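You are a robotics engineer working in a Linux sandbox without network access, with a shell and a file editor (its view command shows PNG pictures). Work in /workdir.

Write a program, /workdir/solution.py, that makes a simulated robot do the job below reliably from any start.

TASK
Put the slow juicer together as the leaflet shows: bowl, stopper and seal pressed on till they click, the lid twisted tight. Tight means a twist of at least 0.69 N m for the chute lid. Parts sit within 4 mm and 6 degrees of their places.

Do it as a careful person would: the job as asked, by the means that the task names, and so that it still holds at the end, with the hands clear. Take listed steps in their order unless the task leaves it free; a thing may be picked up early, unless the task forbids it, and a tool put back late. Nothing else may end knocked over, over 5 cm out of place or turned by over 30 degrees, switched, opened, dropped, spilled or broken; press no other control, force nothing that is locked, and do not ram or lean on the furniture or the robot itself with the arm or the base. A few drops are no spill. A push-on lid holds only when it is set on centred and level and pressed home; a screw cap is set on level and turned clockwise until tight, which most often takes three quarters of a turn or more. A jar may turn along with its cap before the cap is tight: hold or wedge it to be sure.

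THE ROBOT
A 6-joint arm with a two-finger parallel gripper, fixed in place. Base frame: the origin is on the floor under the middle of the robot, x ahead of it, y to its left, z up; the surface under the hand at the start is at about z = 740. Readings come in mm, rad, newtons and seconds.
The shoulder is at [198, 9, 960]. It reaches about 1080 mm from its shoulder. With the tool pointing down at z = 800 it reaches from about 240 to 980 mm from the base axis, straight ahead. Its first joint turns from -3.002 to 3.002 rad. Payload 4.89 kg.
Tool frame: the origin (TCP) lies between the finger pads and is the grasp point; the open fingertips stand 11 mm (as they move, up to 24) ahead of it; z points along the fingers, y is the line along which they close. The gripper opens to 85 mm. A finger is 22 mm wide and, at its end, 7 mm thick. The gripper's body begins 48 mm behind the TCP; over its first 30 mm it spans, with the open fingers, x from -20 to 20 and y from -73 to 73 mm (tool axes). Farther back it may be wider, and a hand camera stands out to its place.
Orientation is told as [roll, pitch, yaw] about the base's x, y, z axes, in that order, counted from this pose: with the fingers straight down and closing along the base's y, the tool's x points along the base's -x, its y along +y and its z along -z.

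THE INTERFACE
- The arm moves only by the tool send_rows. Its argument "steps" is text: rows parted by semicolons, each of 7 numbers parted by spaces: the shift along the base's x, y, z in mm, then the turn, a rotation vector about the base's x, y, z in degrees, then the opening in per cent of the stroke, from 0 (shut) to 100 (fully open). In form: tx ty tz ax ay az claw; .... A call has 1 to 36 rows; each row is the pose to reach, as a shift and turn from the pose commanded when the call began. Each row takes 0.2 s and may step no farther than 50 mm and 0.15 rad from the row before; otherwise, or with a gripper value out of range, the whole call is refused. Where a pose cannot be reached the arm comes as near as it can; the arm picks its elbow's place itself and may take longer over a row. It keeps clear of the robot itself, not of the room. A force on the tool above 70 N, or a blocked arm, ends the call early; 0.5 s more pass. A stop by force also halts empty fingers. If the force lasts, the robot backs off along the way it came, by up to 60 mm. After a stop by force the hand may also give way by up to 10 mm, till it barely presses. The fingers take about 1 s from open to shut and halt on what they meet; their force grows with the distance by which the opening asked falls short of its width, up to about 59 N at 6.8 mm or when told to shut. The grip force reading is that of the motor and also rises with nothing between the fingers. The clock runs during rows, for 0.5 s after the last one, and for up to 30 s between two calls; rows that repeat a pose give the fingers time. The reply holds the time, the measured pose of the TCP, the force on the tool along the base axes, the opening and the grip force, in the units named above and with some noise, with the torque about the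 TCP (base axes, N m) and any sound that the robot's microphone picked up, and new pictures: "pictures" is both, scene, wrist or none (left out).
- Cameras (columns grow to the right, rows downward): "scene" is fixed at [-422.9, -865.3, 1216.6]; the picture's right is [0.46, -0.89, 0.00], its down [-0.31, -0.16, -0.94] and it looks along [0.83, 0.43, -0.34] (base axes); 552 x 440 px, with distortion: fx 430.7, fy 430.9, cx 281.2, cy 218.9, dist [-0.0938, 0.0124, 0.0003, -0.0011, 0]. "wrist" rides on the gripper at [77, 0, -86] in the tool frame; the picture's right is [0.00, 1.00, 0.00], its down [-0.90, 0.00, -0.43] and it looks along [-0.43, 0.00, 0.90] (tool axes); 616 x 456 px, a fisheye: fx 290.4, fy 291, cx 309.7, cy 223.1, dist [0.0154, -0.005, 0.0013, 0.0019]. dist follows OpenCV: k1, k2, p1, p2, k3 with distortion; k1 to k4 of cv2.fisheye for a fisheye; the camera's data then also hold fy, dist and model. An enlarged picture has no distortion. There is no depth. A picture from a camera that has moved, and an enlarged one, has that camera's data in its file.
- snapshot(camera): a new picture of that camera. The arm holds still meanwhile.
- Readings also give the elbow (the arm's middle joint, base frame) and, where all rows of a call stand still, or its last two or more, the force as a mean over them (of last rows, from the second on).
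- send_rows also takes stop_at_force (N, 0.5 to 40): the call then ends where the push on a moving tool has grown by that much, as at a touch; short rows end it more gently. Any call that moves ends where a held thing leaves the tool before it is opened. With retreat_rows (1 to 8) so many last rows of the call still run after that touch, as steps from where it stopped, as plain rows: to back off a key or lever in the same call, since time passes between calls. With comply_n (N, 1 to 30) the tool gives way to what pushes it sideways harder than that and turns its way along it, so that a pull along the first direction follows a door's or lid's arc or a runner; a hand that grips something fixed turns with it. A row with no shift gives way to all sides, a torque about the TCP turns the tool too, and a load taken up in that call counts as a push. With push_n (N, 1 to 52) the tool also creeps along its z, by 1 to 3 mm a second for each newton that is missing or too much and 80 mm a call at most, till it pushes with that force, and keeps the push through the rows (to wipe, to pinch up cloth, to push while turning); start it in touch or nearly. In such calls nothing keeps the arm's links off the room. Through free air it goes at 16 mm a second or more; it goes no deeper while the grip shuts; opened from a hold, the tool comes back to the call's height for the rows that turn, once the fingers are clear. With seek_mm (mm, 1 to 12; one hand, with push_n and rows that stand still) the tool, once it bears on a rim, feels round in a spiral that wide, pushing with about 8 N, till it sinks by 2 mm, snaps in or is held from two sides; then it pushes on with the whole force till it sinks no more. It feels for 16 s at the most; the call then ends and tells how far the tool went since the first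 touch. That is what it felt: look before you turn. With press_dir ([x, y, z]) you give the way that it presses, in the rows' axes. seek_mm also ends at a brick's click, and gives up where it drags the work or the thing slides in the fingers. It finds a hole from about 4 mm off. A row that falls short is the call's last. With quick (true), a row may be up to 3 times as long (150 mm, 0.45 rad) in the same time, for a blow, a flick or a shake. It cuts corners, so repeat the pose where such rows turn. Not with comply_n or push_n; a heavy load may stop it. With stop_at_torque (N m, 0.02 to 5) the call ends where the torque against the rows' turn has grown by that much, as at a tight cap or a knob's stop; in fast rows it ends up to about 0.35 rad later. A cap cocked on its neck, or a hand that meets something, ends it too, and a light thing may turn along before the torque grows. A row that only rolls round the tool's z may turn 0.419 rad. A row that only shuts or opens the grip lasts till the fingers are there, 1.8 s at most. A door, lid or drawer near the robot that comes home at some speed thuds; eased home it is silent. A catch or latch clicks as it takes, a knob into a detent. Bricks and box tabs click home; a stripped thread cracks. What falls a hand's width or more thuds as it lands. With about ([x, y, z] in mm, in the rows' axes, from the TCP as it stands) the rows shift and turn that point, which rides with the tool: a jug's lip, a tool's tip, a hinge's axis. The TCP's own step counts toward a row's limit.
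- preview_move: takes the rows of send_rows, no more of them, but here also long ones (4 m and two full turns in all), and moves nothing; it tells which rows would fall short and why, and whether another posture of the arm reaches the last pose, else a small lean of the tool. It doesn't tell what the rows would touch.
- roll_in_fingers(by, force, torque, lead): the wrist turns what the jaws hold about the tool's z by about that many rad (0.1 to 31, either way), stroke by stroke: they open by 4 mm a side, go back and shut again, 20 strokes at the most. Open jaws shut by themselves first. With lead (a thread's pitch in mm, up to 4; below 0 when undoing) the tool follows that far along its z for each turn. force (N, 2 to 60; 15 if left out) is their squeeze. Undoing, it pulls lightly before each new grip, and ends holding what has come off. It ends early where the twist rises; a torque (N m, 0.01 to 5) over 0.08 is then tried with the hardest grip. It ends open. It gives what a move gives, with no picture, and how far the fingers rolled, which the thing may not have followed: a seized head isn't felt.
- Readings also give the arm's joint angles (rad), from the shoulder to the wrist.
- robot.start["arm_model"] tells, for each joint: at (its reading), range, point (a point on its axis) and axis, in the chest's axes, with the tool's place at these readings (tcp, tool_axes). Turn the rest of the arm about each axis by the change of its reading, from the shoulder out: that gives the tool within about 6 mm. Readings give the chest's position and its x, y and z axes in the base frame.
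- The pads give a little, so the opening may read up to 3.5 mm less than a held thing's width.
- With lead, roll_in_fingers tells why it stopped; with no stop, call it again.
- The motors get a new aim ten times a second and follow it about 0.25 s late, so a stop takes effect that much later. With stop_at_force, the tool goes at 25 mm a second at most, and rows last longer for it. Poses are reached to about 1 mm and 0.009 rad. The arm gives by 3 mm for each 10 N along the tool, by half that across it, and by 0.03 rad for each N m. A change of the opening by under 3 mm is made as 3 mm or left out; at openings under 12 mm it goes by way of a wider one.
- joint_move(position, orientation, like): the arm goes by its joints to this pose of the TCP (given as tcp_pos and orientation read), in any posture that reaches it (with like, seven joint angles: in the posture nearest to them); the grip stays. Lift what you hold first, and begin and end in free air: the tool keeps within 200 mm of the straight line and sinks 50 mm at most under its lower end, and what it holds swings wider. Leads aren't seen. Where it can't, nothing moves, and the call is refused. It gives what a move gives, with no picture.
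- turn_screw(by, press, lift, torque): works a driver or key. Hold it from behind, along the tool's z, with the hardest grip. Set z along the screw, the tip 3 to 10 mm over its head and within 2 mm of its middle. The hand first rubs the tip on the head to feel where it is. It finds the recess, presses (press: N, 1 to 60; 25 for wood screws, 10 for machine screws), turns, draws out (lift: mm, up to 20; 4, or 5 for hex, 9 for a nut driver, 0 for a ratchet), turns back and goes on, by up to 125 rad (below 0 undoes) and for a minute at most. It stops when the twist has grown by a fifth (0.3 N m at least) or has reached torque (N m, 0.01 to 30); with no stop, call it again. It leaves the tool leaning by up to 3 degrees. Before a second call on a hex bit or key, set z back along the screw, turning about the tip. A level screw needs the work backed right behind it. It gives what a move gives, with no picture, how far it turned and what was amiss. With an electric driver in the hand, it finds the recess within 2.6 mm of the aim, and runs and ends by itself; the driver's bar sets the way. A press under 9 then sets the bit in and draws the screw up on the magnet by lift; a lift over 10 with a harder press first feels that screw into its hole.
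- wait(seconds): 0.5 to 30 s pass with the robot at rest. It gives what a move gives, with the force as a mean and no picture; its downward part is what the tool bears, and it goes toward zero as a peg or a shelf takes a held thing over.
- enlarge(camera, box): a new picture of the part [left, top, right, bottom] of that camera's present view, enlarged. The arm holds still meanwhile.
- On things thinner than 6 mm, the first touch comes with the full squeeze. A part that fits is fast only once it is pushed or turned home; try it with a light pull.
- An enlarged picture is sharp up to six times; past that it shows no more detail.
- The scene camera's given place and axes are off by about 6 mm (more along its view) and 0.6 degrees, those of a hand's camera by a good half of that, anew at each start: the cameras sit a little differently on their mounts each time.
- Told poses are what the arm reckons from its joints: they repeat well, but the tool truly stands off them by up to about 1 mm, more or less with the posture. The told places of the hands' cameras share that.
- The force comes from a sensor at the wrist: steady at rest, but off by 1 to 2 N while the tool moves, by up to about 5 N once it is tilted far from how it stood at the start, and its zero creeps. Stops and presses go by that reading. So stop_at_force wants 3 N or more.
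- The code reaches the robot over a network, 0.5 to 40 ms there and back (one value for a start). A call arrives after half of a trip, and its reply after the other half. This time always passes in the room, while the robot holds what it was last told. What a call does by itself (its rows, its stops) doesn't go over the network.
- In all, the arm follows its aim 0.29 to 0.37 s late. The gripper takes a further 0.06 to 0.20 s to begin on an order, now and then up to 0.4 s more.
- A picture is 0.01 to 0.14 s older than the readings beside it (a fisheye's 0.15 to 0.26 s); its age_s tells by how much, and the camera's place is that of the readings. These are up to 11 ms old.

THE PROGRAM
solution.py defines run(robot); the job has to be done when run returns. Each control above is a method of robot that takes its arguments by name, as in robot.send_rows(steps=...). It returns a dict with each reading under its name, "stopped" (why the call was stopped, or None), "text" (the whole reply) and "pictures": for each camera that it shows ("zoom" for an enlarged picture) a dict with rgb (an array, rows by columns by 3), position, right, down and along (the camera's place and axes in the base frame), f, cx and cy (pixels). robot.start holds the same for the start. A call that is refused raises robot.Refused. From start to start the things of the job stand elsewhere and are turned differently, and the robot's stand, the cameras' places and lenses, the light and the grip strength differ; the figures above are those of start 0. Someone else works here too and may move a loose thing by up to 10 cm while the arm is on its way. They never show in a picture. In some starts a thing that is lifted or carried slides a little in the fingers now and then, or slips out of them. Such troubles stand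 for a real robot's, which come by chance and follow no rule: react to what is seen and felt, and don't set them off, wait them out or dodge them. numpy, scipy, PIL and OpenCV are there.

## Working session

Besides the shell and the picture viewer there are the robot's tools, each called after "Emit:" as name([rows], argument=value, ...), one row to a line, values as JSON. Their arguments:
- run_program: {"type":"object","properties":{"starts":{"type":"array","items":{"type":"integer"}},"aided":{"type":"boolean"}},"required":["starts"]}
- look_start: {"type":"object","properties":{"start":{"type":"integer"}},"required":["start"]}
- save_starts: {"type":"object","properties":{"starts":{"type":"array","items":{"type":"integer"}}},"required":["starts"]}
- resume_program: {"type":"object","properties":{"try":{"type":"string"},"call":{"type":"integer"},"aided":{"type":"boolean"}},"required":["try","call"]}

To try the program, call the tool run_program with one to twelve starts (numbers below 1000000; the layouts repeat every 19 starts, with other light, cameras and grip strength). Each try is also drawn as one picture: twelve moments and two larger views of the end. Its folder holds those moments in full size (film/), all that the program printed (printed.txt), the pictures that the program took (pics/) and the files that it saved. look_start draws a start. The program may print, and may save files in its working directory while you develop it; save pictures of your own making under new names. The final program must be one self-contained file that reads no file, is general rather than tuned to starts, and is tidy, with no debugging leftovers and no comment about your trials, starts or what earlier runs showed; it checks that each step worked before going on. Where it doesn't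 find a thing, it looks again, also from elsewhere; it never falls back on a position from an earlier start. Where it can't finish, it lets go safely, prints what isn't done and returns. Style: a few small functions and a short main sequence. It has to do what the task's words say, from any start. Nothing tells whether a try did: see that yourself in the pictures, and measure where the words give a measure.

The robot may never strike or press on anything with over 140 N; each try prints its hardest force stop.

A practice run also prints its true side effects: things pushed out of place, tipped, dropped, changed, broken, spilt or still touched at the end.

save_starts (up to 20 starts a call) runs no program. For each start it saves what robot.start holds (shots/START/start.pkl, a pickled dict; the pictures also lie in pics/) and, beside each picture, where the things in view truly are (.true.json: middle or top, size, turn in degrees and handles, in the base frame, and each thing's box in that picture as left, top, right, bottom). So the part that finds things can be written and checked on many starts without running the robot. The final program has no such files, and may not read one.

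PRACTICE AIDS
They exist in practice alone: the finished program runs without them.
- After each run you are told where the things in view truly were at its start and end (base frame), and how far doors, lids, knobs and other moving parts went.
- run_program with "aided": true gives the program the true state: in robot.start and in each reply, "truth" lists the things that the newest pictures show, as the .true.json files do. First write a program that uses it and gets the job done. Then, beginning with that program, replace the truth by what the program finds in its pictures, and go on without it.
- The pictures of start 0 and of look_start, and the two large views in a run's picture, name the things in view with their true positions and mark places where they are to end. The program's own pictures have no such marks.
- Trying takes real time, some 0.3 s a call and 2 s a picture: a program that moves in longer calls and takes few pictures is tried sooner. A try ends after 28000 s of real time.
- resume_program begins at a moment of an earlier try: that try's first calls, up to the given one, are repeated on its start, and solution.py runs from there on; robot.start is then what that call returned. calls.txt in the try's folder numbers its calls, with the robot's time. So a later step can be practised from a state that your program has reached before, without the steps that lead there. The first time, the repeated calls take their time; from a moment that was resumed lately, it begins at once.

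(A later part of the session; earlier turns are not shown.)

```bash
cd /workdir; cat src/3_find.py src/4_parts.py
```

```text
# ---------------------------------------------------------- finding the juicer

def spot_motor(picture):
    """Roughly where the red motor with its dark top stands in the scene camera's picture."""
    view = View(picture, camera_pose(picture))
    r, g, b = np.moveaxis(view.tone ** 2 + 2, 2, 0)
    spots = grid(span(1100, 8), span(1100, 8), [TABLE])
    right, ahead = view.pose[:3, 0], unit(view.pose[:3, 2] * [1, 1, 0])

    def share(mask, offsets):
        return sample(mask.astype(np.float32), view.pixels(spots[:, None] + offsets)).mean(axis=1)
    red = share(r > 2.3 * g, [s * right + z * Z - 25 * ahead for s in (-40, 0, 40) for z in (35, 60, 85)])
    dark = share(r < 1.4 * b, [s * right + 114 * Z for s in (-35, 35)])
    likely = spots[np.argsort(-red - dark / 2)[:150]]
    return best_of(view, SHAPES["body"], slid(shift(z=TABLE), likely[:, :2]), 3)


def fit_motor(view, rough):
    """The motor's pose in a view from above: x toward the juice side, y away from its lettering."""
    pose = best_turned(view, SHAPES["mat"], rough, np.arange(0, 180, 3), grid(span(72, 4), span(72, 4)), 3)
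    pose = best_turned(view, SHAPES["mat"], pose, span(3, 0.5), grid(span(5, 1), span(5, 1)), 1)
    lettering = grid(np.r_[-110:-80, 80:100], np.r_[-54:-45], [8])

    def brightness(pose):
        return np.percentile(sample(view.tone, view.pixels(carry(pose, lettering))[None]), 90)
    return max(pose, pose @ turn(180 * Z), key=brightness)


def calibrate(views, pose):
    """Fits both the motor's pose and the camera's seat on the hand to views from all round."""
    seat_slack, pose_slack = np.array([3, 3, 3, 0.4, 0.4, 0.4]), np.array([5, 5, 0, 0, 0, 2])

    def model(x):
        seat, moved = inv(nudge(x[:6] * seat_slack)), pose @ nudge(x[6:] * pose_slack)
        return [view.pose @ seat @ inv(view.pose) @ moved for view in views]

    def alone(view):
        offsets = grid(span(16, 1), span(16, 1))
        rough = best_of(view, SHAPES["mat"], slid(pose, offsets), 1.5)
        return refine([view], SHAPES["mat"], rough, [3, 3, 4, 0.4, 0.4, 1], reaches=(4, 3, 2, 1.5))
    first = fit_edges(views, SHAPES["mat"], model, 12, (2, 2, 1.5), [alone(view) for view in views])
    x = fit_edges(views, SHAPES["motor"], model, 12, (1.2, 0.9, 0.7), model(first))
    return nudge(x[:6] * seat_slack), pose @ nudge(x[6:] * pose_slack)


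def overviews(hand):
    """Pictures to spot the motor in: the scene camera's, then the hand's from several places."""
    yield hand.robot.start["pictures"]["scene"]
    start = heading(hand.pose[:3, 3])
    for swing in (0, 25, 50, 75):
        hand.face(carry(turn((start + swing) * Z), 700 * X + TABLE * Z), 520, pitch=-15)
        for camera in ("wrist", "scene"):
            yield hand.robot.snapshot(camera=camera)["pictures"][camera]


def find_juicer(hand, room):
    """Finds the motor, and measures it and the hand's camera from all round."""
    def fits(view, pose):
        log("motor", view.agreement(view.edges(SHAPES["mat"], pose), pose[None], 0)[0], pose[:3, 3], heading(pose[:3, 0]))
        return view.agreement(view.edges(SHAPES["mat"], pose), pose[None], 1)[0] > 0.15
    for picture in overviews(hand):
        rough = spot_motor(picture)
        with suppress(Mishap):
            view = hand.look(carry(rough, 60 * Z), 190, 400)
            pose = fit_motor(view, rough)
            log("motor1", view.agreement(view.edges(SHAPES["mat"], pose), pose[None], 1)[0], view=view, fit=("mat", pose))
            if fits(view, pose):
                break
    else:
        raise Mishap("the motor is not found")
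    room.motor, views = pose, []
    for x, yaw, pitch in ((0, 0, -25), (-120, 0, 5), (120, 0, 5), (0, 80, 5), (0, 150, 5), (0, -100, -15)):
        hand.face(carry(pose, x * X + 60 * Z), 280, heading(pose[:3, 1]) + yaw, pitch)
        views.append(hand.picture(carry(pose, SHAPES["motor"].hull)))
    hand.correction, room.motor = calibrate(views, pose)


# ----------------------------------------------------------- finding the parts

# Where the fingers take a part: the height over its foot, the width that they close on, the radius
# of the wall that they pinch (0 if they take it across), and how much narrower they are told to go.
Hold = namedtuple("Hold", "height width wall squeeze", defaults=(0, 8))


@dataclass
class Part:
    """Where a part belongs on the motor, and how it is handled."""
    seat: tuple         # x and z of its foot in the motor's frame
    sink: float         # how far it goes down from first entering to its seat
    hold: Hold          # for putting it in; the height is that of the fingertips
    turning: list       # holds for turning it over
    key: float = 0      # it fits only at multiples of this turn
    press: tuple = ()   # height of a face to press on, and the fingers' opening for it
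    play: float = 0     # how much too high it may stay until it is pressed or twisted home


CUP_HOLDS = Hold(44, 67, 0, 5), [Hold(40, 66.6, 0, 5), Hold(64, 3, 32.2)]
PARTS = {
    "cup": Part((-100.9, 9.2), 5, *CUP_HOLDS),
    "beaker": Part((100.9, 9.2), 5, *CUP_HOLDS),
    "sieve": Part((100.9, 65), 14, Hold(15.5, 69.8, 0, 5), [Hold(20, 69.6, 0, 5), Hold(15, 69.6, 0, 5), Hold(25, 3, 33.3)]),
    "bowl": Part((0, 115.1), 48, Hold(26, 3, 54.4), [Hold(42, 3, 54.4)], key=360, press=(6, 43), play=1),
    "stopper": Part((84.7, 126.6), 14, Hold(16, 21.8), [Hold(16.8, 21.8)], press=(28, 0), play=3),
    "seal": Part((0, 121.8), 42, Hold(4.2, 25.9, 0, 10), [Hold(1.5, 47.7, 0, 16), Hold(9, 25.9, 0, 10)],
                 press=(3, 32), play=34),
    "frame": Part((0, 122), 46, Hold(48.5, 5, 48.8), [Hold(56, 5, 48.8), Hold(3, 7.8, 47.5)]),
    "basket": Part((0, 122), 60, Hold(62, 3, 43.05), [Hold(12, 73), Hold(67, 3, 43.05)], press=(73, 79)),
    "auger": Part((0, 136), 58, Hold(46, 13.8), [Hold(20, 50, 0, 12), Hold(53, 13.8)], key=180),
    "lid": Part((0, 158), 36, Hold(68, 44), [Hold(66, 44), Hold(85, 44), Hold(6, 3.4, 58.5)], play=2),
    "hopper": Part((0, 242.8), 12, Hold(35.5, 3, 44.1), [Hold(7, 52), Hold(40, 3, 44.1)]),
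    "pusher": Part((0, 208.8), 50, Hold(75, 27.6), [Hold(36, 35.4), Hold(83, 27.6)]),
}
SURE = 0.4      # the rating from which a fit counts


def before(name):
    """The parts that go in ahead of this one."""
    return list(PARTS)[:list(PARTS).index(name)]


def seat_of(room, name):
    x, z = PARTS[name].seat
    return room.motor @ shift(x, 0, z)


def middle(name, pose):
    return carry(pose, SHAPES[name].height / 2 * Z)


def peaks(view, shape, rest, half, count, wood):
    """The likeliest level shifts of this resting pose, by the picture's edges and colours."""
    step = float(np.clip(half / 30, 1.5, 3))
    offsets = grid(span(half, step), span(half, step))
    scores = view.likeness(shape, slid(rest, offsets), step / 2, wood)
    for _ in range(count):
        best = offsets[scores.argmax()]
        scores[norm(offsets - best, axis=1) < 12] = -1
        yield slid(rest, best[None])[0]


def best_spin(views, shape, pose, half):
    """The pose turned about its own axis till the edges that tell its turn fit best."""
    keys = shape.rims[len(shape.round.rims):]

    def support(view, pose):
        eye = carry(inv(pose), view.pose[:3, 3])
        seen = keys[view.shows(carry(pose, keys[:, :3])) & shape.shows(keys[:, :3], eye)]
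        return view.agreement(seen, pose[None], 0.6)[0] * len(seen)
    turns = span(half, 1.25) if len(keys) else [0]
    return max((pose @ turn(a * Z) for a in turns), key=lambda pose: sum(support(view, pose) for view in views))


def on_the_level(views, shape, pose):
    """Fits a resting part closely, leaving its height and tilt as they are."""
    return refine(views, shape, pose, [4, 4, 0, 0, 0, 2], shift(*pose[:3, 3]))


def pin_down(view, shape, pose, spin):
    """Fits a resting part that is known to within a few mm."""
    pose = best_of(view, shape.round, slid(pose, grid(span(4, 0.8), span(4, 0.8))), 0.5)
    if abs(pose[2, 2]) < 0.9:
        pose = best_turned(view, shape.round, pose, span(12, 3), grid(span(6, 1), span(6, 1)), 0.7)
    return on_the_level([view], shape, best_spin([view], shape, pose, spin))


def sightings(view, name, rests, half, wood, spin=180):
    """Rated poses of the part round these resting poses, two for each way to rest, the best first."""
    shape, found = SHAPES[name], []
    for _, alike in itertools.groupby(rests, lambda rest: round(tilt_of(rest))):
        rough = [pose for rest in alike for pose in peaks(view, shape.round, rest, half, 1 if half < 30 else 4, wood)]
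        rough.sort(key=lambda pose: -view.rating(shape.round, pose, wood))
        found += [pin_down(view, shape, pose, spin) for pose in rough[:2]]
    return sorted(((view.rating(shape, pose, wood), pose) for pose in found), key=lambda s: -s[0])


def taken(room, name, pose):
    """Whether another part is known to stand at this spot of the table."""
    return any(norm(middle(name, pose) - middle(other, at)) < 0.8 * SHAPES[other].radius
               for other, at in room.parts.items() if other != name and on_table(other, at))


def on_table(name, pose):
    return carry(pose, SHAPES[name].hull)[:, 2].min() < TABLE + 4


def table_spots(room):
    return [room.motor @ shift(x, y) for x, y in
            ((260, -140), (260, 130), (0, 170), (-260, 160), (-260, -140), (0, -170))]


def survey(hand, room):
    """Looks over the table round the motor and notes where the parts stand."""
    views, found = [], []
    for spot in table_spots(room):
        with suppress(Mishap):
            views.append((hand.look(carry(spot, 30 * Z), 200, 430), spot))
    if not views:
        raise Mishap("the table cannot be seen")
    room.wood = np.median([view.tone[::9, ::9] ** 2 + 2 for view, _ in views], axis=(0, 1, 2))
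    for name, (view, spot) in itertools.product(PARTS, views):
        rest = spot @ SHAPES[name].rests()[-1 if name == "stopper" else 0]
        found += [(rating, name, pose) for rating, pose in sightings(view, name, [rest], 230, room.wood)]
    for rating, name, pose in sorted(found, key=lambda s: -s[0]):
        if rating > SURE and name not in room.parts and not taken(room, name, pose):
            room.parts[name] = pose
            log("survey", name, rating, middle(name, pose))


def all_rests(name, spot):
    """Every way in which the part can rest on the table at this spot."""
    return [shift(*spot[:2], TABLE) @ turn(yaw * Z) @ rest for rest in SHAPES[name].rests()
            for yaw in (np.arange(0, 360, 15) if abs(rest[2, 2]) < 0.9 else [0])]


def two_views(hand, room, name, spot):
    """Slanted pictures from two sides of a spot where the part may be."""
    radius, views = SHAPES[name].radius, [None]
    for aside in (0, 80):
        yaw = heading(-hand.pose[:3, 0]) + np.copysign(aside, arm_posture(hand.pose[None])[1][0])
        views.append(hand.look(spot, 65 + radius, 170 + radius, yaw, -17, views[-1]))
        views[-1].screens = room.screens(name, spot)
    return views[1:]


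def can_lie(room, name, pose):
    """Whether the part could lie like this: on something, and not sunk into anything."""
    points = carry(pose, SHAPES[name].hull)
    return points[:, 2].min() > TABLE - 3.5 and abs(room.gap(points, [name]).min()) < 10.5 and not taken(room, name, pose)


def freely(views, shape, pose, reaches=(2.2, 1.5, 0.9, 0.6)):
    """Fits a part closely in all its freedoms."""
    return refine(views, shape, pose, [2, 2, 2, 2, 2, 1], pose @ shift(z=shape.height / 2), reaches)


def seat_fits(views, room, name, spot):
    """Poses of the part at its seat or on the way down to it."""
    shape, seat = SHAPES[name], seat_of(room, name)
    if norm(spot - middle(name, seat)) < 30:
        for height in np.arange(0, PARTS[name].sink, 4):
            yield freely(views, shape, raised(seat, height))


def table_fits(views, room, name, spot):
    """Poses of the part resting on the table near this spot, or propped up a little."""
    for view in views if spot[2] < TABLE + 50 else ():
        for _, pose in sightings(view, name, all_rests(name, spot), 60, room.wood)[:4]:
            yield on_the_level(views, SHAPES[name], pose)
            yield freely(views, SHAPES[name], pose, (4, 3, 2, 1.2, 0.8, 0.6))


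def tumbled_fits(views, room, name, spot):
    """Poses of the part at any height and angle near this spot."""
    shape = SHAPES[name]

    def best(centre, turns, offsets, blur):
        found = []
        for turned in turns:
            poses = slid(centre @ turned @ shift(z=-shape.height / 2), offsets)
            scores = np.min([view.likeness(shape.round, poses, blur, room.wood) for view in views], axis=0)
            scores[poses[:, 2, 3] + (shape.round.hull @ poses[0, 2, :3]).min() < TABLE - 6] = -1
            found.append((scores.max(), poses[scores.argmax()]))
        return [pose for _, pose in sorted(found, key=lambda s: -s[0])]
    anyhow = [turn(yaw * Z) @ turn(tilt * Y) for tilt in range(0, 181, 15)
              for yaw in np.linspace(0, 360, 1 + int(23 * np.sin(np.radians(tilt))), endpoint=False)]
    slightly = [turn([*tilt, 0]) for tilt in grid(span(8, 4), span(8, 4))]
    for pose in best(shift(*spot), anyhow, grid(*[span(48, 6)] * 3), 2.5)[:16]:
        pose = best(pose @ shift(z=shape.height / 2), slightly, grid(*[span(6, 1.5)] * 3), 1)[0]
        yield freely(views, shape, best_spin(views, shape, freely(views, shape.round, pose), 180))


def look_for(hand, room, name, spot):
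    """Whether the part is seen near this spot, in whatever pose; notes that pose."""
    shape, views = SHAPES[name], two_views(hand, room, name, spot)
    room.parts.pop(name, None)
    for search in (seat_fits, table_fits, tumbled_fits):
        poses = [pose for pose in search(views, room, name, spot) if search is seat_fits or can_lie(room, name, pose)]
        ratings = [np.mean([view.rating(shape, pose, room.wood) for view in views]) for pose in poses]
        if poses:
            best = np.argmax(ratings + 0.04 * np.array([is_resting(name, pose) for pose in poses]))
            log("look", name, search.__name__, np.sort(ratings)[::-1][:4], carry(inv(seat_of(room, name)), poses[best][:3, 3]), middle(name, poses[best]), tilt_of(poses[best]), view=views[0], fit=(name, poses[best]))
            log("look#", view=views[1], fit=(name, poses[best]))
            if ratings[best] > SURE:
                room.parts[name] = poses[best]
                break
    return name in room.parts


def is_resting(name, pose):
    """Whether this is exactly one of the part's poses at rest on the table."""
    return any(np.allclose((raised(rest, TABLE) - pose)[2, 2:], 0, atol=0.01) for rest in SHAPES[name].rests())


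def likely_spots(hand, room, name):
    """Where the part was last seen, then what looks like it all over the table, then the juicer."""
    seat, level = middle(name, seat_of(room, name)), TABLE + SHAPES[name].height / 2
    last = [np.r_[middle(name, room.parts[name])[:2], level]] if name in room.parts else []
    yield from [seat for spot in last if norm((spot - seat)[:2]) < 70]
    yield from [spot for spot in last if norm((spot - room.motor[:3, 3])[:2]) > 70]
    for spot in last + [pose[:3, 3] for pose in table_spots(room)]:
        with suppress(Mishap):
            view = hand.look(np.r_[spot[:2], TABLE + 30], 200, 400)
            for rating, pose in sightings(view, name, all_rests(name, spot), 180, room.wood)[:2]:
                log("wide", name, rating, middle(name, pose), tilt_of(pose), can_lie(room, name, pose), view=view, fit=(name, pose))
                if rating > 0.7 * SURE and can_lie(room, name, pose):
                    yield middle(name, pose)
    yield seat
    yield from carry(room.motor, np.array([[0, 0, 150], [100, 0, 60], [-100, 0, 60]]))
    yield from carry(room.motor, grid([-80, 0, 80], [-75, 75], [level - TABLE]))


def locate(hand, room, name):
    """Looks for the part until it is found."""
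    for spot in likely_spots(hand, room, name):
        with suppress(Mishap):
            if look_for(hand, room, name, spot):
                return
    raise Mishap(f"the {name} is not found")
```

```bash
cd /workdir; cat src/5_plan.py
```

```text
# ------------------------------------------------------------ planning grasps

PAD = 4.0           # the point of the pads that bears on a part lies this far behind the fingertips
APPROACH = 70       # from this far the fingers come straight at a part
TOO_AWKWARD = 130


def tool_at(point, yaw, lean, width):
    """The tool's pose with its pads on this point."""
    return backed(shift(*point) @ turn(yaw * Z) @ turn(lean * Y) @ DOWN, tip_reach(width) - PAD)


def open_for(width):
    return min(STROKE, width + 26)


def let_go_for(width):
    return min(STROKE, width + 14)


def spins(step):
    return np.array([turn(angle * Z) for angle in np.arange(0, 360, step)])


def awkwardness(room, name, tools, width, back=APPROACH):
    """A cost for tool poses with little space round them or with the last joint near its end."""
    balls = hand_balls(width)
    spaces = np.min([room.spaces(backed(tools, share * back), balls, [name]) for share in (0, 0.3, 1)], axis=0)
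    fingers, rest = spaces[:, :FINGER_BALLS].min(axis=1), spaces[:, FINGER_BALLS:].min(axis=1)
    roll = np.abs(arm_posture(tools)[1])
    failed = sum(norm((tools - tool) * [40, 40, 40, 1], axis=(1, 2)) < 20 for tool in room.failed_grasps)
    return (roll / 40 + np.maximum(0, roll - 140) / 2 + np.maximum(0, 8 - fingers) + 40 * np.maximum(0, -fingers)
            + np.maximum(0, 22 - rest) + 10 * np.maximum(0, 5 - rest) + 30 * failed)


def plan_fitting(room, name):
    """The cost, grasp (in the part's frame) and pose at the seat that leave most room to put a part in."""
    part, hold = PARTS[name], PARTS[name].hold
    choices = grid(np.arange(0, 360, 15), np.arange(0, -41, -8), (1, -1) if hold.wall else (0,))
    leans = np.radians(choices[:, 1])
    heights = hold.height + PAD * np.cos(leans) - 11 * np.sin(leans)
    grasps = np.array([turn(spin * Z) @ tool_at([0, side * hold.wall, height], 0, lean, hold.width)
                       for (spin, lean, side), height in zip(choices, heights)])
    costs = awkwardness(room, name, room.parts[name] @ grasps, open_for(hold.width)) - 0.8 * choices[:, 1]
    if name == "bowl":
        costs += 40 * np.sin(np.radians(choices[:, 0])) ** 4
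    seats, plans = seat_of(room, name) @ spins(part.key or 15), []
    for i in np.argsort(costs)[:max(24, 288 // len(seats))]:
        tools, width = seats @ grasps[i], let_go_for(hold.width)
        there = np.maximum(awkwardness(room, name, tools, width),
                           awkwardness(room, name, raised(tools, part.sink + 20), width, 0))
        plans.append((costs[i] + there.min(), grasps[i], seats[there.argmin()]))
    return min(plans, key=lambda plan: plan[0])


def next_poses(name, pose):
    """Poses, with costs, to which one regrasp can turn the part: at rest, or on edge to topple further."""
    shape, tilt = SHAPES[name], tilt_of(pose)
    rests = [rest for rest in shape.rests() if tilt - 115 < tilt_of(rest) < max(1, tilt - 30)]
    found = [(rest, 30 * (tilt_of(rest) > 1)) for rest in rests]
    for by, lift in itertools.product((100, 112), (0, 14)):
        if tilt - by > 8 and shape.falls_on(tilt - by):
            found.append((raised(shape.on_edge(tilt - by), lift), 45 + lift))
    return found


def turning_grasps(name, before, after):
    """Holds and grasps with which a part can be taken in one pose and set down in the other."""
    for hold, side, split in itertools.product(PARTS[name].turning, (0, 180), span(45, 9)):
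        slant = split - (tilt_of(before) + tilt_of(after)) / 2
        leans = np.radians([tilt_of(pose) + slant for pose in (before, after)])
        heights = np.array([carry(pose, hold.height * Z)[2] - TABLE for pose in (before, after)])
        depth = min(12, *(heights - 1 - 11 * np.abs(np.sin(leans))) / np.cos(leans))
        balls = hand_balls(let_go_for(hold.width))
        for flank in {hold.wall, -hold.wall} if depth > 2 and np.abs(leans).max() < 1.3 else ():
            grasp = shift(0, flank, hold.height) @ turn(slant * Y) @ turn(side * Z) @ DOWN
            grasp = backed(grasp, tip_reach(hold.width) - depth)
            if all((SHAPES[name].distance(carry(backed(grasp, back), balls[:, :3])) > balls[:, 3]).all()
                   for back in (0, 8, 16)):
                yield hold, grasp, 15 * (hold != PARTS[name].turning[0]) + abs(split) / 4 + (12 - depth) / 2


def landings(room, name, rest, near, least=0):
    """The resting pose at a few open spots of the table near this point, in all turns, with costs."""
    local = grid(span(300, 20), np.arange(-170, 171, 20), [0])
    spots = carry(room.motor, local)
    space = np.min([room.gap(spots + z * Z, [name], floor=False) for z in (16, 50)], axis=0) - SHAPES[name].radius
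    reach = np.abs(norm((spots - SHOULDER)[:, :2], axis=1) - 620)
    distance = norm((spots - near)[:, :2], axis=1)
    distance_on = norm((spots - seat_of(room, name)[:3, 3])[:, :2], axis=1)
    costs = (distance / 6 + distance_on / 12 + np.maximum(0, 70 - space) / 1.5 + 5 * np.maximum(0, 15 - space)
             + np.maximum(0, reach - 110) / 5 + np.maximum(0, -90 - local[:, 1]) / 3)
    costs[(np.hypot(local[:, 0], local[:, 1]) < 70) | (distance < least)] = np.inf
    chosen = []
    for _ in range(6):
        chosen.append((spots[costs.argmin()], costs.min()))
        costs[norm(spots - chosen[-1][0], axis=1) < 70] = np.inf
    return (np.vstack([shift(*spot) @ spins(20) @ rest for spot, _ in chosen]),
            np.repeat([cost for _, cost in chosen], len(spins(20))))


def onward_costs(room, name, poses, rest):
    """For poses in which a part may be set down, how awkward it is to take it from there and turn it on."""
    costs = [np.full(len(poses), 80)]
    if tilt_of(rest) < 20 or not is_resting(name, poses[0]):
        return 0
    for then, _ in next_poses(name, rest):
        later = poses @ inv(rest) @ then
        for hold, grasp, cost in turning_grasps(name, poses[0], later[0]):
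            here, there = (awkwardness(room, name, at @ grasp, let_go_for(hold.width) + 4) for at in (poses, later))
            costs.append(cost + here + there.min())
    return np.min(costs, axis=0)


def plan_moving(room, name):
    """The cost, hold, grasp and end pose to bring a part nearer to upright, or else into the open."""
    start, plans = room.parts[name], []
    turns = turn(heading(-start[2, :2]) * Z) @ spins(10)
    same = min(SHAPES[name].rests(), key=lambda rest: abs(tilt_of(rest) - tilt_of(start)))
    options = next_poses(name, start) if tilt_of(same) else []
    for rest, detour in [*options, (same, 110)]:
        ends, end_costs = landings(room, name, rest, middle(name, start), 40 * (rest is same))
        end_costs += detour + onward_costs(room, name, ends, rest)
        for hold, grasp, cost in turning_grasps(name, start, ends[0]):
            picks = start @ turns @ grasp
            here = (awkwardness(room, name, picks, let_go_for(hold.width) + 4) + cost
                    - 5 * picks[:, 2, 0] + 60 * picks[:, 2, 1] ** 2)
            if here.min() < TOO_AWKWARD:
                there = awkwardness(room, name, ends @ grasp, let_go_for(hold.width))
                swing = 1.5 * norm(picks[:, None, :3, 1] - (ends @ grasp)[:, :3, 1], axis=2) ** 2
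                total = here[:, None] + there + swing + end_costs
                i, j = np.unravel_index(total.argmin(), total.shape)
                plans.append((total[i, j], max(here[i], there[j]), hold, turns[i] @ grasp, ends[j] @ inv(turns[i])))
    return min(plans, key=lambda plan: plan[0])[1:] if plans else (np.inf, None, None, None)
```

```bash
cd /workdir; cat src/6_job.py; cat dev/log.py dev/e3.py dev/drop.py
```

```text
# ------------------------------------------------------------ taking and placing

def see_again(hand, room, name, half):
    """Fits the part afresh from where the hand is; tells whether it is still there."""
    pose = room.parts[name]
    points = carry(pose, SHAPES[name].hull)
    view = hand.picture(np.vstack([points + half * way for way in (X, -X, Y, -Y)]))
    view.screens = room.screens(name, pose[:3, 3])
    rating, seen = sightings(view, name, [pose], half, room.wood, spin=2 * half)[0]
    log("see", name, rating, seen[:3, 3] - pose[:3, 3], norm(turn_of(seen @ inv(pose))), view=view, fit=(name, seen))
    if rating > 0.7 * SURE and norm(turn_of(seen @ inv(pose))) < half:
        room.parts[name] = seen
        return True
    return view.rating(SHAPES[name], seen) > 0.15 and norm(middle(name, seen) - middle(name, pose)) < 3


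def view_of_load(hand, room):
    points = carry(hand.pose @ hand.load.pose, SHAPES[hand.load.name].hull)
    view = hand.picture(np.vstack([points + 8 * way for way in (X, -X, Y, -Y, -Z)]))
    view.screens = room.screens(hand.load.name, points.mean(axis=0))
    return view


def held_fit(view, shape, expected):
    """The best fit, in the tool's frame, of a part that may have slid or swung between the pads."""
    tool, width = view.hand
    pads, slack = tool @ shift(z=tip_reach(width) - 2 * PAD), [1, 1, 1, 0.7, 1, 0.5]
    slides = np.array([shift(x, 0, z) @ turn(a * Y) for x, z, a in grid(span(9, 1.5), span(15, 1.5), span(18, 2))])
    fits = [tool @ expected]
    for rough in fits[0], best_of(view, shape, pads @ slides @ inv(pads) @ fits[0], 0.8):
        pose = best_spin([view], shape, refine([view], shape, rough, slack, pads, (2.5, 1.5)), 25)
        fits.append(refine([view], shape, pose, slack, pads, (1.2, 0.8, 0.6)))
    ratings = np.array([view.rating(shape, fit) for fit in fits])
    log("held", ratings)
    return inv(tool) @ fits[np.argmax(ratings - [0, 0.03, 0.08])]


def held_rating(view, shape, fit):
    return view.rating(shape, view.hand[0] @ fit)


def note_grip(hand, room, hold):
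    """Measures the part that was just gripped and still rests; a soft one is squashed by the grip."""
    load, shape, soft = hand.load, SHAPES[hand.load.name], hand.load.name == "seal"
    load.view = view = view_of_load(hand, room)
    tool = view.hand[0]
    expected = tool @ np.diag([1, min(1, hand.width / hold.width) if soft else 1, 1, 1]) @ load.pose
    level = refine([view], shape, expected, [2, 2, 0, 0.1, 0.1, 0.5], reaches=(2.5, 1.5, 0.9, 0.6))
    load.pose = inv(tool) @ level @ inv(expected) @ tool @ load.pose
    load.fit = held_fit(view, shape, inv(tool) @ level)
    rating = held_rating(view, shape, load.fit)
    log("gripped", load.name, rating, level[:3, 3] - expected[:3, 3], (tool @ load.fit)[:3, 3] - level[:3, 3], hand.width, hand.reply["finger_force"], view=view, fit=(load.name, tool @ load.fit))
    if rating < 0.1 or hand.width < (0.6 if soft else 0.85) * hold.width - 3.5:
        hand.let_go()
        hand.fingers(open_for(hold.width))
        raise Mishap(f"the fingers have missed the {load.name}")


def gauge(hand, room):
    """Measures whether the part has slid in the fingers: then its new fit does not suit the picture before."""
    load, shape = hand.load, SHAPES[hand.load.name]
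    view = view_of_load(hand, room)
    fit = held_fit(view, shape, load.fit)
    old, new = held_rating(load.view, shape, load.fit), held_rating(load.view, shape, fit)
    now = held_rating(view, shape, fit)
    pose = fit @ inv(load.fit) @ load.pose
    log("gauge", load.name, old, new, now, pose[:3, 3] - load.pose[:3, 3], turn_of(pose @ inv(load.pose)), hand.width, view=view, fit=(load.name, view.hand[0] @ fit))
    if now < 0.35 * old:
        raise Mishap(f"the {load.name} has shifted in the fingers")
    if new < old - 0.03:
        load.pose, load.view = pose, view
    load.fit = fit


def lift_clear(hand, room):
    """Lifts the held part straight up till it is free of what stands round it."""
    heights = np.arange(25, 95, 5)
    spaces = room.spaces(np.array([raised(hand.pose, h) for h in heights]), hand.balls(), leeway=7).min(axis=1)
    hand.rise(heights[np.minimum(spaces, 14).argmax()])


def take(hand, room, name, hold, grasp, opening):
    """Grips the part, after two last looks on the way in, and lifts it."""
    hand.opening = opening
    room.failed_grasps.append(room.parts[name] @ grasp)
    hand.travel(backed(room.parts[name] @ grasp, APPROACH))
    if not see_again(hand, room, name, 14):
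        raise Mishap(f"the {name} is not where it was")
    hand.settle(backed(room.parts[name] @ grasp, APPROACH))
    if not hand.glide(backed(hand.pose, -APPROACH), 6, stop_at_force=6):
        raise Mishap(f"the fingers met something at the {name}")
    if not see_again(hand, room, name, 5):
        raise Mishap(f"the {name} is not between the fingers")
    hand.settle(room.parts[name] @ grasp)
    hand.fingers(hold.width - hold.squeeze)
    source = room.parts.pop(name)
    hand.load = Load(name, inv(hand.pose) @ source, hand.width, source)
    note_grip(hand, room, hold)
    lift_clear(hand, room)
    gauge(hand, room)
    room.failed_grasps.pop()


def release(hand):
    """Opens the fingers where the part now rests and draws them off."""
    width = hand.load.width
    hand.let_go()
    hand.fingers(let_go_for(width))
    hand.glide(backed(hand.pose, APPROACH), 15)


def height_over(hand, target):
    return (hand.pose @ hand.load.pose)[2, 3] - target[2, 3]


def touch_down(hand, target, height):
    """From this height over its target, lowers the held part till it touches."""
    hand.settle(raised(target @ inv(hand.load.pose), height), hand.load.pose[:3, 3])
    hand.rise(-height - 6, 4, stop_at_force=5)
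    log("lowered", carry(inv(target), (hand.pose @ hand.load.pose)[:3, 3]), hand.reply["contact_force"], bool(hand.reply["stopped"]))


def lower(hand, room, target, sink, aside=np.zeros(3)):
    """Carries the held part over its target, measures it in the fingers and lowers it."""
    hand.travel(shift(*aside) @ raised(target @ inv(hand.load.pose), sink + 15))
    gauge(hand, room)
    touch_down(hand, target, sink + 6)


def work_in(hand, room, seat):
    """Gets a part that has come to rest above its seat all the way down: by feel, then from above again."""
    part = PARTS[hand.load.name]

    def is_in():
        return -4 < height_over(hand, seat) < 3 + part.play
    for tries in range(4):
        if is_in():
            return
        if tries % 2:
            hand.rise(part.sink + 15 - height_over(hand, seat))
            gauge(hand, room)
            touch_down(hand, seat, part.sink + 6)
        else:
            hand.follow([hand.pose] * 3, push_n=9, seek_mm=3, press_dir=[0, 0, -1])
            gauge(hand, room)
            log("felt", carry(inv(seat), (hand.pose @ hand.load.pose)[:3, 3]), hand.reply["contact_force"], hand.reply["ft_torque"])
    if not is_in():
        raise Mishap(f"the {hand.load.name} does not go in")


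def move_over(hand, room, name, helping=False):
    """Turns a part toward upright or sets it in the open; if it is hemmed in, moves its neighbour."""
    cost, hold, grasp, end = plan_moving(room, name)
    log("turning", name, cost, hold and list(hold), *([station(room.parts[name] @ grasp)[3:], station(end @ grasp)[3:], tilt_of(room.parts[name]), tilt_of(end), middle(name, end) - middle(name, room.parts[name])] if hold else []))
    if cost < TOO_AWKWARD:
        take(hand, room, name, hold, grasp, min(STROKE, let_go_for(hold.width) + 4))
        lower(hand, room, end, 4)
        release(hand)
        return locate(hand, room, name)
    gaps = {other: SHAPES[other].distance(carry(inv(pose) @ room.parts[name], SHAPES[name].hull)).min()
            for other, pose in room.parts.items() if other != name and on_table(other, pose)}
    if helping or min(gaps.values(), default=99) > 60:
        raise Mishap(f"there is no room to take the {name}")
    neighbour = min(gaps, key=gaps.get)
    locate(hand, room, neighbour)
    move_over(hand, room, neighbour, helping=True)
    locate(hand, room, name)


def put_in(hand, room, name):
    """Stands the part up if need be, carries it to its seat and lets go of it there."""
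    part = PARTS[name]
    for _ in range(6):
        cost, grasp, seat = plan_fitting(room, name) if tilt_of(room.parts[name]) < 30 else (np.inf, None, None)
        if cost < TOO_AWKWARD:
            log("plan", name, cost, station(room.parts[name] @ grasp)[3:], station(seat @ grasp)[3:])
            take(hand, room, name, part.hold, grasp, open_for(part.hold.width))
            lower(hand, room, seat, part.sink, -14 * (name == "cup") * room.motor[:3, 0])
            work_in(hand, room, seat)
            return release(hand)
        move_over(hand, room, name)
    raise Mishap(f"the {name} does not stand up")


def recover(hand, room):
    """After a mishap: sets down on the table what is still held, and draws the hand back."""
    for _ in range(4):
        with suppress(Mishap, hand.robot.Refused):
            if not hand.load:
                return hand.glide(backed(hand.pose, 45), 6, stop_at_force=10)
            name, grasp, rest = hand.load.name, inv(hand.load.pose), hand.load.source.copy()
            rest[:3, 3] -= [*middle(name, rest)[:2], carry(rest, SHAPES[name].hull)[:, 2].min()]
            ends, costs = landings(room, name, rest, hand.load.source[:3, 3])
            end = ends[(costs + awkwardness(room, name, ends @ grasp, let_go_for(hand.width))).argmin()]
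            lift_clear(hand, room)
            hand.travel(raised(end @ grasp, 40))
            hand.rise(-55, 5, stop_at_force=5)
            return release(hand)
    if hand.load:
        hand.rise(TABLE - hand.pose[2, 3], 5, stop_at_force=5)
        release(hand)


# ------------------------------------------------------------------ fastening

PUSH_ON = {"bowl", "stopper", "seal"}
PRESS_AFTER = {"bowl": ["bowl"], "stopper": ["bowl", "stopper"], "seal": ["seal", "stopper"],
               "auger": ["basket", "stopper"], "pusher": ["stopper"]}      # where to press after a pop
HARDEST_PUSH = 50   # N
TIGHT = 1.0         # N m; the lid is turned till it takes this twist, well over the 0.69 asked


def press(hand, room, name):
    """Presses on the part with the fingertips, harder and harder, till a click is heard."""
    height, opening = PARTS[name].press
    face, yaws = carry(seat_of(room, name), (height + PAD) * Z), span(180, 15)
    tools = np.array([tool_at(face, heading(-hand.pose[:3, 0]) + yaw, 0, opening) for yaw in yaws])
    tool = tools[(awkwardness(room, name, tools, opening) + np.abs(yaws) / 30).argmin()]
    hand.fingers(opening)
    hand.travel(raised(tool, 60))
    hand.settle(raised(tool, 60))
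    snaps, zero = hand.snaps, hand.reply["contact_force"][2]
    hand.rise(-65, 5, stop_at_force=5)
    for _ in range(25):
        if hand.snaps > snaps or hand.reply["contact_force"][2] - zero > HARDEST_PUSH:
            break
        hand.follow([raised(hand.pose, -2)] * 3)
        log("push", hand.pose[2, 3] - tool[2, 3], hand.reply["contact_force"], hand.reply["ft_torque"], hand.width, hand.reply["finger_force"])
    hand.rise(80)


def click_home(hand, room, name):
    """Once this part is in, presses till a click stands for each push-on part; a pop takes a click back."""
    if name not in PRESS_AFTER:
        return
    due = len(PUSH_ON & {*before(name), name})
    for face in 3 * (PRESS_AFTER[name] if hand.pops else [name]):
        if hand.snaps - hand.pops < due:
            press(hand, room, face)
    if hand.snaps - hand.pops < due:
        raise Mishap("a click is missing")


def twist_tight(hand, room):
    """Grips the lid's chute, the fingertips bearing on its top, and turns it clockwise to its stop."""
    width = PARTS["lid"].hold.width
    top = carry(seat_of(room, "lid"), (47.5 + PAD) * Z)
    tools = np.array([tool_at(top, yaw, 0, width) for yaw in span(180, 10)])
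    strokes = [awkwardness(room, "lid", tools @ turn(a * Z), let_go_for(width)) for a in (0, 75, 150)]
    tool = tools[(np.sum(strokes, axis=0) + 1000 * (arm_posture(tools)[1] > 0)).argmin()]
    hand.opening = let_go_for(width)
    hand.travel(raised(tool, 65))
    hand.settle(raised(tool, 65))
    if not hand.rise(-60, 6, stop_at_force=6):
        raise Mishap("the fingers met something at the lid")
    hand.settle(raised(tool, 1))
    zero, twist, turned, push = hand.reply["ft_torque"][2], 0, 0, 5
    try:
        hand.fingers(0)
        while twist < TIGHT and turned < 150:
            step = np.clip((0.7 - twist) / 0.045, 1.5, 12)
            hand.follow([hand.pose @ turn(step * share * Z) for share in (0.4, 0.8, 1, 1)], push_n=push)
            twist, turned = hand.reply["ft_torque"][2] - zero, turned + step
            push = 25 if twist > 0.25 else push
            log("twist", turned, twist, hand.pose[:3, 3] - tool[:3, 3], hand.reply["contact_force"], hand.width)
        hand.follow([hand.pose @ turn(-1.5 * Z)] * 3, push_n=2)
    finally:
        hand.fingers(let_go_for(width))
    hand.rise(65)
    if twist < TIGHT:
        raise Mishap("the lid does not come tight")


# ------------------------------------------------------------------- the job

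LOOSE = ("cup", "beaker", "sieve", "hopper", "pusher")      # looked at once more at the end


def sits(room, name, play=0.0):
    """Whether the part was last seen at its seat, or at most `play` above it."""
    off, key = inv(seat_of(room, name)) @ room.parts[name], PARTS[name].key
    spin = abs(wrap(heading(off[:3, 0]) * 360 / key)) * key / 360 if key else 0
    return (norm(off[:2, 3]) < 3.2 + play / 8 and -3 < off[2, 3] < 3 + play
            and max(tilt_of(off), spin) < 4.5 + play / 2)


def check(hand, room, name, play=0.0):
    """Looks at the part's seat and fails unless the part sits there."""
    locate(hand, room, name)
    if not sits(room, name, play):
        raise Mishap(f"the {name} does not sit in its place")


def fetch(hand, room, name):
    """Brings a part nearer if the arm would have to lie low over the juicer when the part's turn comes."""
    later = copy.copy(room)
    later.parts = {**room.parts, **{other: seat_of(room, other) for other in before(name)}}
    if norm((room.parts[name][:3, 3] - SHOULDER)[:2]) > 800 and plan_fitting(later, name)[0] > 30:
        move_over(hand, room, name)


def install(hand, room, name):
    """Puts one part in and makes it fast."""
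    play = PARTS[name].play
    if not sits(room, name, play):
        for previous in before(name)[-1:]:
            click_home(hand, room, previous)
        put_in(hand, room, name)
        check(hand, room, name, play)
    click_home(hand, room, name)
    if name == "lid":
        twist_tight(hand, room)
    if play:
        check(hand, room, name)


def persist(step, hand, room, name):
    """Does a step with a part; after a mishap it looks for the part afresh and tries again."""
    for tries in range(10):
        if tries or name not in room.parts:
            locate(hand, room, name)
        try:
            return step(hand, room, name)
        except (Mishap, hand.robot.Refused) as mishap:
            print(f"{name}: {mishap}")
            save(hand, room, "mishap")
            recover(hand, room)
    raise Mishap(f"the {name} could not be put in")


def run(robot):
    room = Room()
    hand = Hand(robot, room)
    undone = list(PARTS)
    try:
        find_juicer(hand, room)
        survey(hand, room)
        save(hand, room, "survey")
        for name in PARTS:
            with suppress(Mishap):
                persist(fetch, hand, room, name)
        for name in PARTS:
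            persist(install, hand, room, name)
            undone.remove(name)
            save(hand, room, name)
        for name in LOOSE:
            undone = [name]
            locate(hand, room, name)
            persist(install, hand, room, name)
        print("The juicer is put together.")
    except (Mishap, robot.Refused) as mishap:
        print(f"Stopped, as {mishap}. Not done: {', '.join(undone)}.")
    recover(hand, room)


import pickle, os, builtins, traceback
FITS=[]; QUIET=set(); LOUD=False; CLOCK=[0,0]
def out(*a,loud=False):
    builtins.print(f'{CLOCK[0]:4d} {CLOCK[1]:6.1f}',*a,file=open('log.txt','a'))
    if loud or (LOUD and a[0] not in QUIET): builtins.print(*a,flush=True)
def print(*a,**k): out(*a,loud=True)
def log(*a,view=None,fit=None):
    out(*[np.round(np.float64(x),2).tolist() if isinstance(x,(np.ndarray,float,np.floating)) else x for x in a],*([f'#{len(FITS)}'] if view is not None else []))
    if view is not None:
        FITS.append(1); pickle.dump((a[0],view.lens,inv(camera_pose(view.lens))@view.pose,view.hand,fit),open(f'fit{len(FITS)-1:03d}.pkl','wb'))
class Count:
    def __init__(s,r): s.r=r; s.n=0; s.start=r.start; s.Refused=r.Refused
    def __getattr__(s,k):
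        f=getattr(s.r,k)
        def g(**kw):
            s.n+=1; r=f(**kw); CLOCK[:]=s.n,r.get('t',CLOCK[1])
            extra={a:b for a,b in r.items() if a not in KNOWN and 'times' not in a and 'so far' not in a and 'stopped in row' not in a}
            if extra or (r['stopped'] and 'as much as was asked' not in r['stopped']): out('   !',k,(r['stopped'] or '').split(';')[0][:70],extra or '',r.get('tcp_pos'))
            return r
        return g
KNOWN={'stopped','text','t','tcp_pos','orientation','contact_force','ft_torque','width','finger_force','joint angles','elbow','chest position','chest axes','pictures',"joints allow a turn about the tool's z of",'truth','taken','mean force'}
def save(hand,room,tag):
    n=hand.robot.n
    pickle.dump((n,room.__dict__,{k:v for k,v in hand.__dict__.items() if k not in('robot','room','load')},hand.load and {**hand.load.__dict__,'view':hand.load.view and (hand.load.view.lens,hand.load.view.pose,hand.load.view.hand)}),open(f'ck_{n}.pkl','wb')); out('== checkpoint',tag,n)
def restore(robot,run,n):
    n,r,h,l=pickle.load(open(f'/workdir/runs/{run}/ck_{n}.pkl','rb')); room=Room(); room.__dict__.update(r); hand=Hand.__new__(Hand); hand.snaps=hand.pops=0; hand.__dict__.update(h)
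    hand.robot=Count(robot); hand.robot.n=n; hand.room=room; hand.load=l and Load(**{**l,'view':l['view'] and View(*l['view'])}); return hand,room
_run=run
def run(robot):
    try: _run(Count(robot))
    except Exception as e: print('CRASH',repr(e)); out(traceback.format_exc())


# dev only: lets go of the load at a random point of a carry, to practise the recovery
DROP=dict(p=0.4,names=set(PARTS),done=set())
_travel=Hand.travel
def travel(self,goal):
    if not hasattr(Hand,'dice'): Hand.dice=np.random.default_rng(int(self.lens['rgb'].sum())%100000)
    if self.load and self.load.name in DROP['names'] and self.load.name not in DROP['done']:
        if self.load.name!='stopper' or Hand.dice.random()<.5: DROP['done'].add(self.load.name)
        if Hand.dice.random()<DROP['p']:
            DROP['done'].add(self.load.name)
            poses=route(self.plan(goal),28); k=Hand.dice.integers(1,len(poses)+1)
            self.follow(poses[:k]); load=self.load; self.load=None; keep=self.opening
            at=carry(inv(self.room.motor),(self.pose@load.pose)[:3,3])
            print('DROP',load.name,at.round().astype(int).tolist())
            self.opening=min(85,self.width+4); self.follow([self.pose]*2); self.opening=keep; self.load=load
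            with suppress(Mishap): self.follow([self.pose]*2)
            if self.load: self.let_go()
            raise Mishap('-')
    _travel(self,goal)
Hand.travel=travel
```

```bash
cd /workdir; cat dev/sub.py dev/lg.sh dev/off.py dev/fits.py dev/t10.py dev/t11.py dev/e4.py; ls runs | tail -30; nproc; free -g; df -h /workdir | tail -1
```

```text
def sub(f,a,b):
    f='/workdir/src/'+f; s=open(f).read(); assert s.count(a)==1,(f,a,s.count(a)); open(f,'w').write(s.replace(a,b))
def between(f,a,b,new):
    f='/workdir/src/'+f; s=open(f).read(); assert s.count(a)==1,(f,a,s.count(a)); i=s.index(a); j=s.index(b,i+1) if b else len(s); open(f,'w').write(s[:i]+new+s[j:])
#!/bin/bash
# usage: lg.sh 058_0 PATTERN [n]
grep -v -E "held|look#|survey |checkp|motor|push |twist " /workdir/runs/${1/_/_start}/log.txt | awk -v p="$2" '$0~p{f=1} f' | head -${3:-20} | sed 's/, /,/g; s/  */ /g' | cut -c1-190
exec(open('/workdir/dev/fits.py').read().split("if __name__")[0])
def log(*a,view=None,fit=None): print(*[np.round(np.float64(x),2).tolist() if isinstance(x,(np.ndarray,float,np.floating)) else x for x in a])
def state(run,n):
    n,r,h,l=pickle.load(open(f'/workdir/runs/{run}/ck_{n}.pkl','rb')); room=Room(); room.__dict__.update(r); hand=Hand.__new__(Hand); hand.__dict__.update(h); hand.room=room; hand.load=l and Load(**{**l,'view':l.get('view') and View(*l['view'])}); return hand,room
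# usage: python dev/fits.py run n1 n2 ... [cols=3] [size=500]
exec(open('/workdir/dev/viz.py').read())
def load(run,n):
    tag,lens,corr,hand,fit=pickle.load(open(f'/workdir/runs/{run}/fit{int(n):03d}.pkl','rb'))
    return tag,View(lens,camera_pose(lens)@corr,hand),fit
if __name__=='__main__' and len(sys.argv)>2:
    run=sys.argv[1]; ns=[a for a in sys.argv[2:] if '=' not in a]; o=dict(a.split('=') for a in sys.argv[2:] if '=' in a)
    ims=[]
    for n in ns:
        tag,v,fit=load(run,n); ims.append(draw(v,[fit] if fit and not o.get('raw') else [],int(o.get('size',500)),f'{n} {tag} {fit and fit[0]}'))
    sheet(ims,int(o.get('cols',3)))
exec(open('/workdir/dev/t11.py').read().split("if __name__=='__main__'")[0])
for run in sys.argv[1:]:
    hand,room=first(run); out=[]; t=time.time()
    for name in PARTS:
        if name not in room.parts: out.append(name+'?'); continue
        r=int(norm((room.parts[name][:3,3]-SHOULDER)[:2]))
        if name=='bowl' and norm((room.parts['lid'][:3,3]-SHOULDER)[:2])>1000:
            c,h,g,e=plan_moving(room,'lid'); out.append(f'[lid move {c:.0f}'+(f' {h.height} {station(room.parts["lid"]@g)[3:].round()} to {carry(inv(room.motor),e[:3,3])[:2].round()}]' if h else ']')); room.parts['lid']=e
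        if name=='stopper':
            for k in range(2):
                c,h,g,e=plan_moving(room,name); room.parts[name]=e; out.append(f'turn{c:.0f}/{tilt_of(e):.0f}')
        c,g,seat=plan_fitting(room,name); room.parts[name]=seat
        if c>15 or name=='lid': out.append(f'{name} {r} c{c:.0f}')
    print(run,*out,round(time.time()-t))
exec(open('/workdir/dev/off.py').read())
np.set_printoptions(precision=0,suppress=True,linewidth=170)
def show(room,name):
    start=room.parts[name]; turns = turn(heading(-start[2, :2]) * Z) @ spins(20)
    same = min(SHAPES[name].rests(), key=lambda rest: abs(tilt_of(rest) - tilt_of(start)))
    print(name,'at',carry(inv(room.motor),middle(name,start)),round(tilt_of(start)))
    for rest,detour in [*(next_poses(name,start) if tilt_of(same) else []),(same,110)]:
        ends,ec=landings(room,name,rest,middle(name,start)); on=onward_costs(room,name,ends,rest)
        print(' rest',round(tilt_of(rest)),detour,carry(inv(room.motor),ends[::18,:3,3])[:,:2].round().tolist(),ec[::18],np.reshape(on,(6,-1)).min(1) if np.ndim(on) else on)
        for hold,grasp,cost in turning_grasps(name,start,ends[0]):
            picks=start@turns@grasp; here=awkwardness(room,name,picks,let_go_for(hold.width)+4); there=awkwardness(room,name,ends@grasp,let_go_for(hold.width))
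            print('   ',hold.height,round(cost),here.min().round(),there.reshape(6,-1).min(1),(there+on).reshape(6,-1).min(1))
def first(run): return state(run,min(int(f.split('_')[-1][:-4]) for f in glob.glob(f'/workdir/runs/{run}/ck_*.pkl')))
def seat(room,*names):
    for n in names: room.parts[n]=seat_of(room,n)
if __name__=='__main__':
    hand,room=first('054_start39'); seat(room,'cup','beaker','sieve','bowl')
    show(room,'stopper'); room.parts['stopper']=plan_moving(room,'stopper')[3]; show(room,'stopper')
    hand,room=first('054_start54'); seat(room,'cup','beaker','sieve'); show(room,'lid')
def run(robot):
    global LOUD
    hand,room=restore(robot,'055_start42',367); hand.robot.n=391; hand.read(robot.start); hand.pops=1; hand.snaps=3
    room.parts['lid']=raised(seat_of(room,'lid'),2.2); LOUD=True; QUIET.update(['held','look#','push','see','gripped','gauge','twist'])
    try:
        twist_tight(hand,room); print('twisted',hand.snaps)
        press(hand,room,'lid'); print('pressed',hand.snaps)
    except Exception as e: print(repr(e),traceback.format_exc())
054_start38
054_start39
054_start43
054_start47
054_start48
054_start49
054_start51
054_start52
054_start54
054_start55
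055_start40
055_start42
055_start49
055_start50
055_start51
055_start53
055_start54
055_start56
056_start42
057_start42
058_start0
058_start1
058_start10
058_start11
058_start13
058_start14
058_start16
058_start19
058_start20
058_start29
2
               total        used        free      shared  buff/cache   available
Mem:               3           0           3           0           0           3
Swap:              0           0           0
/dev/vda        252G   16G   66G  20% /
```

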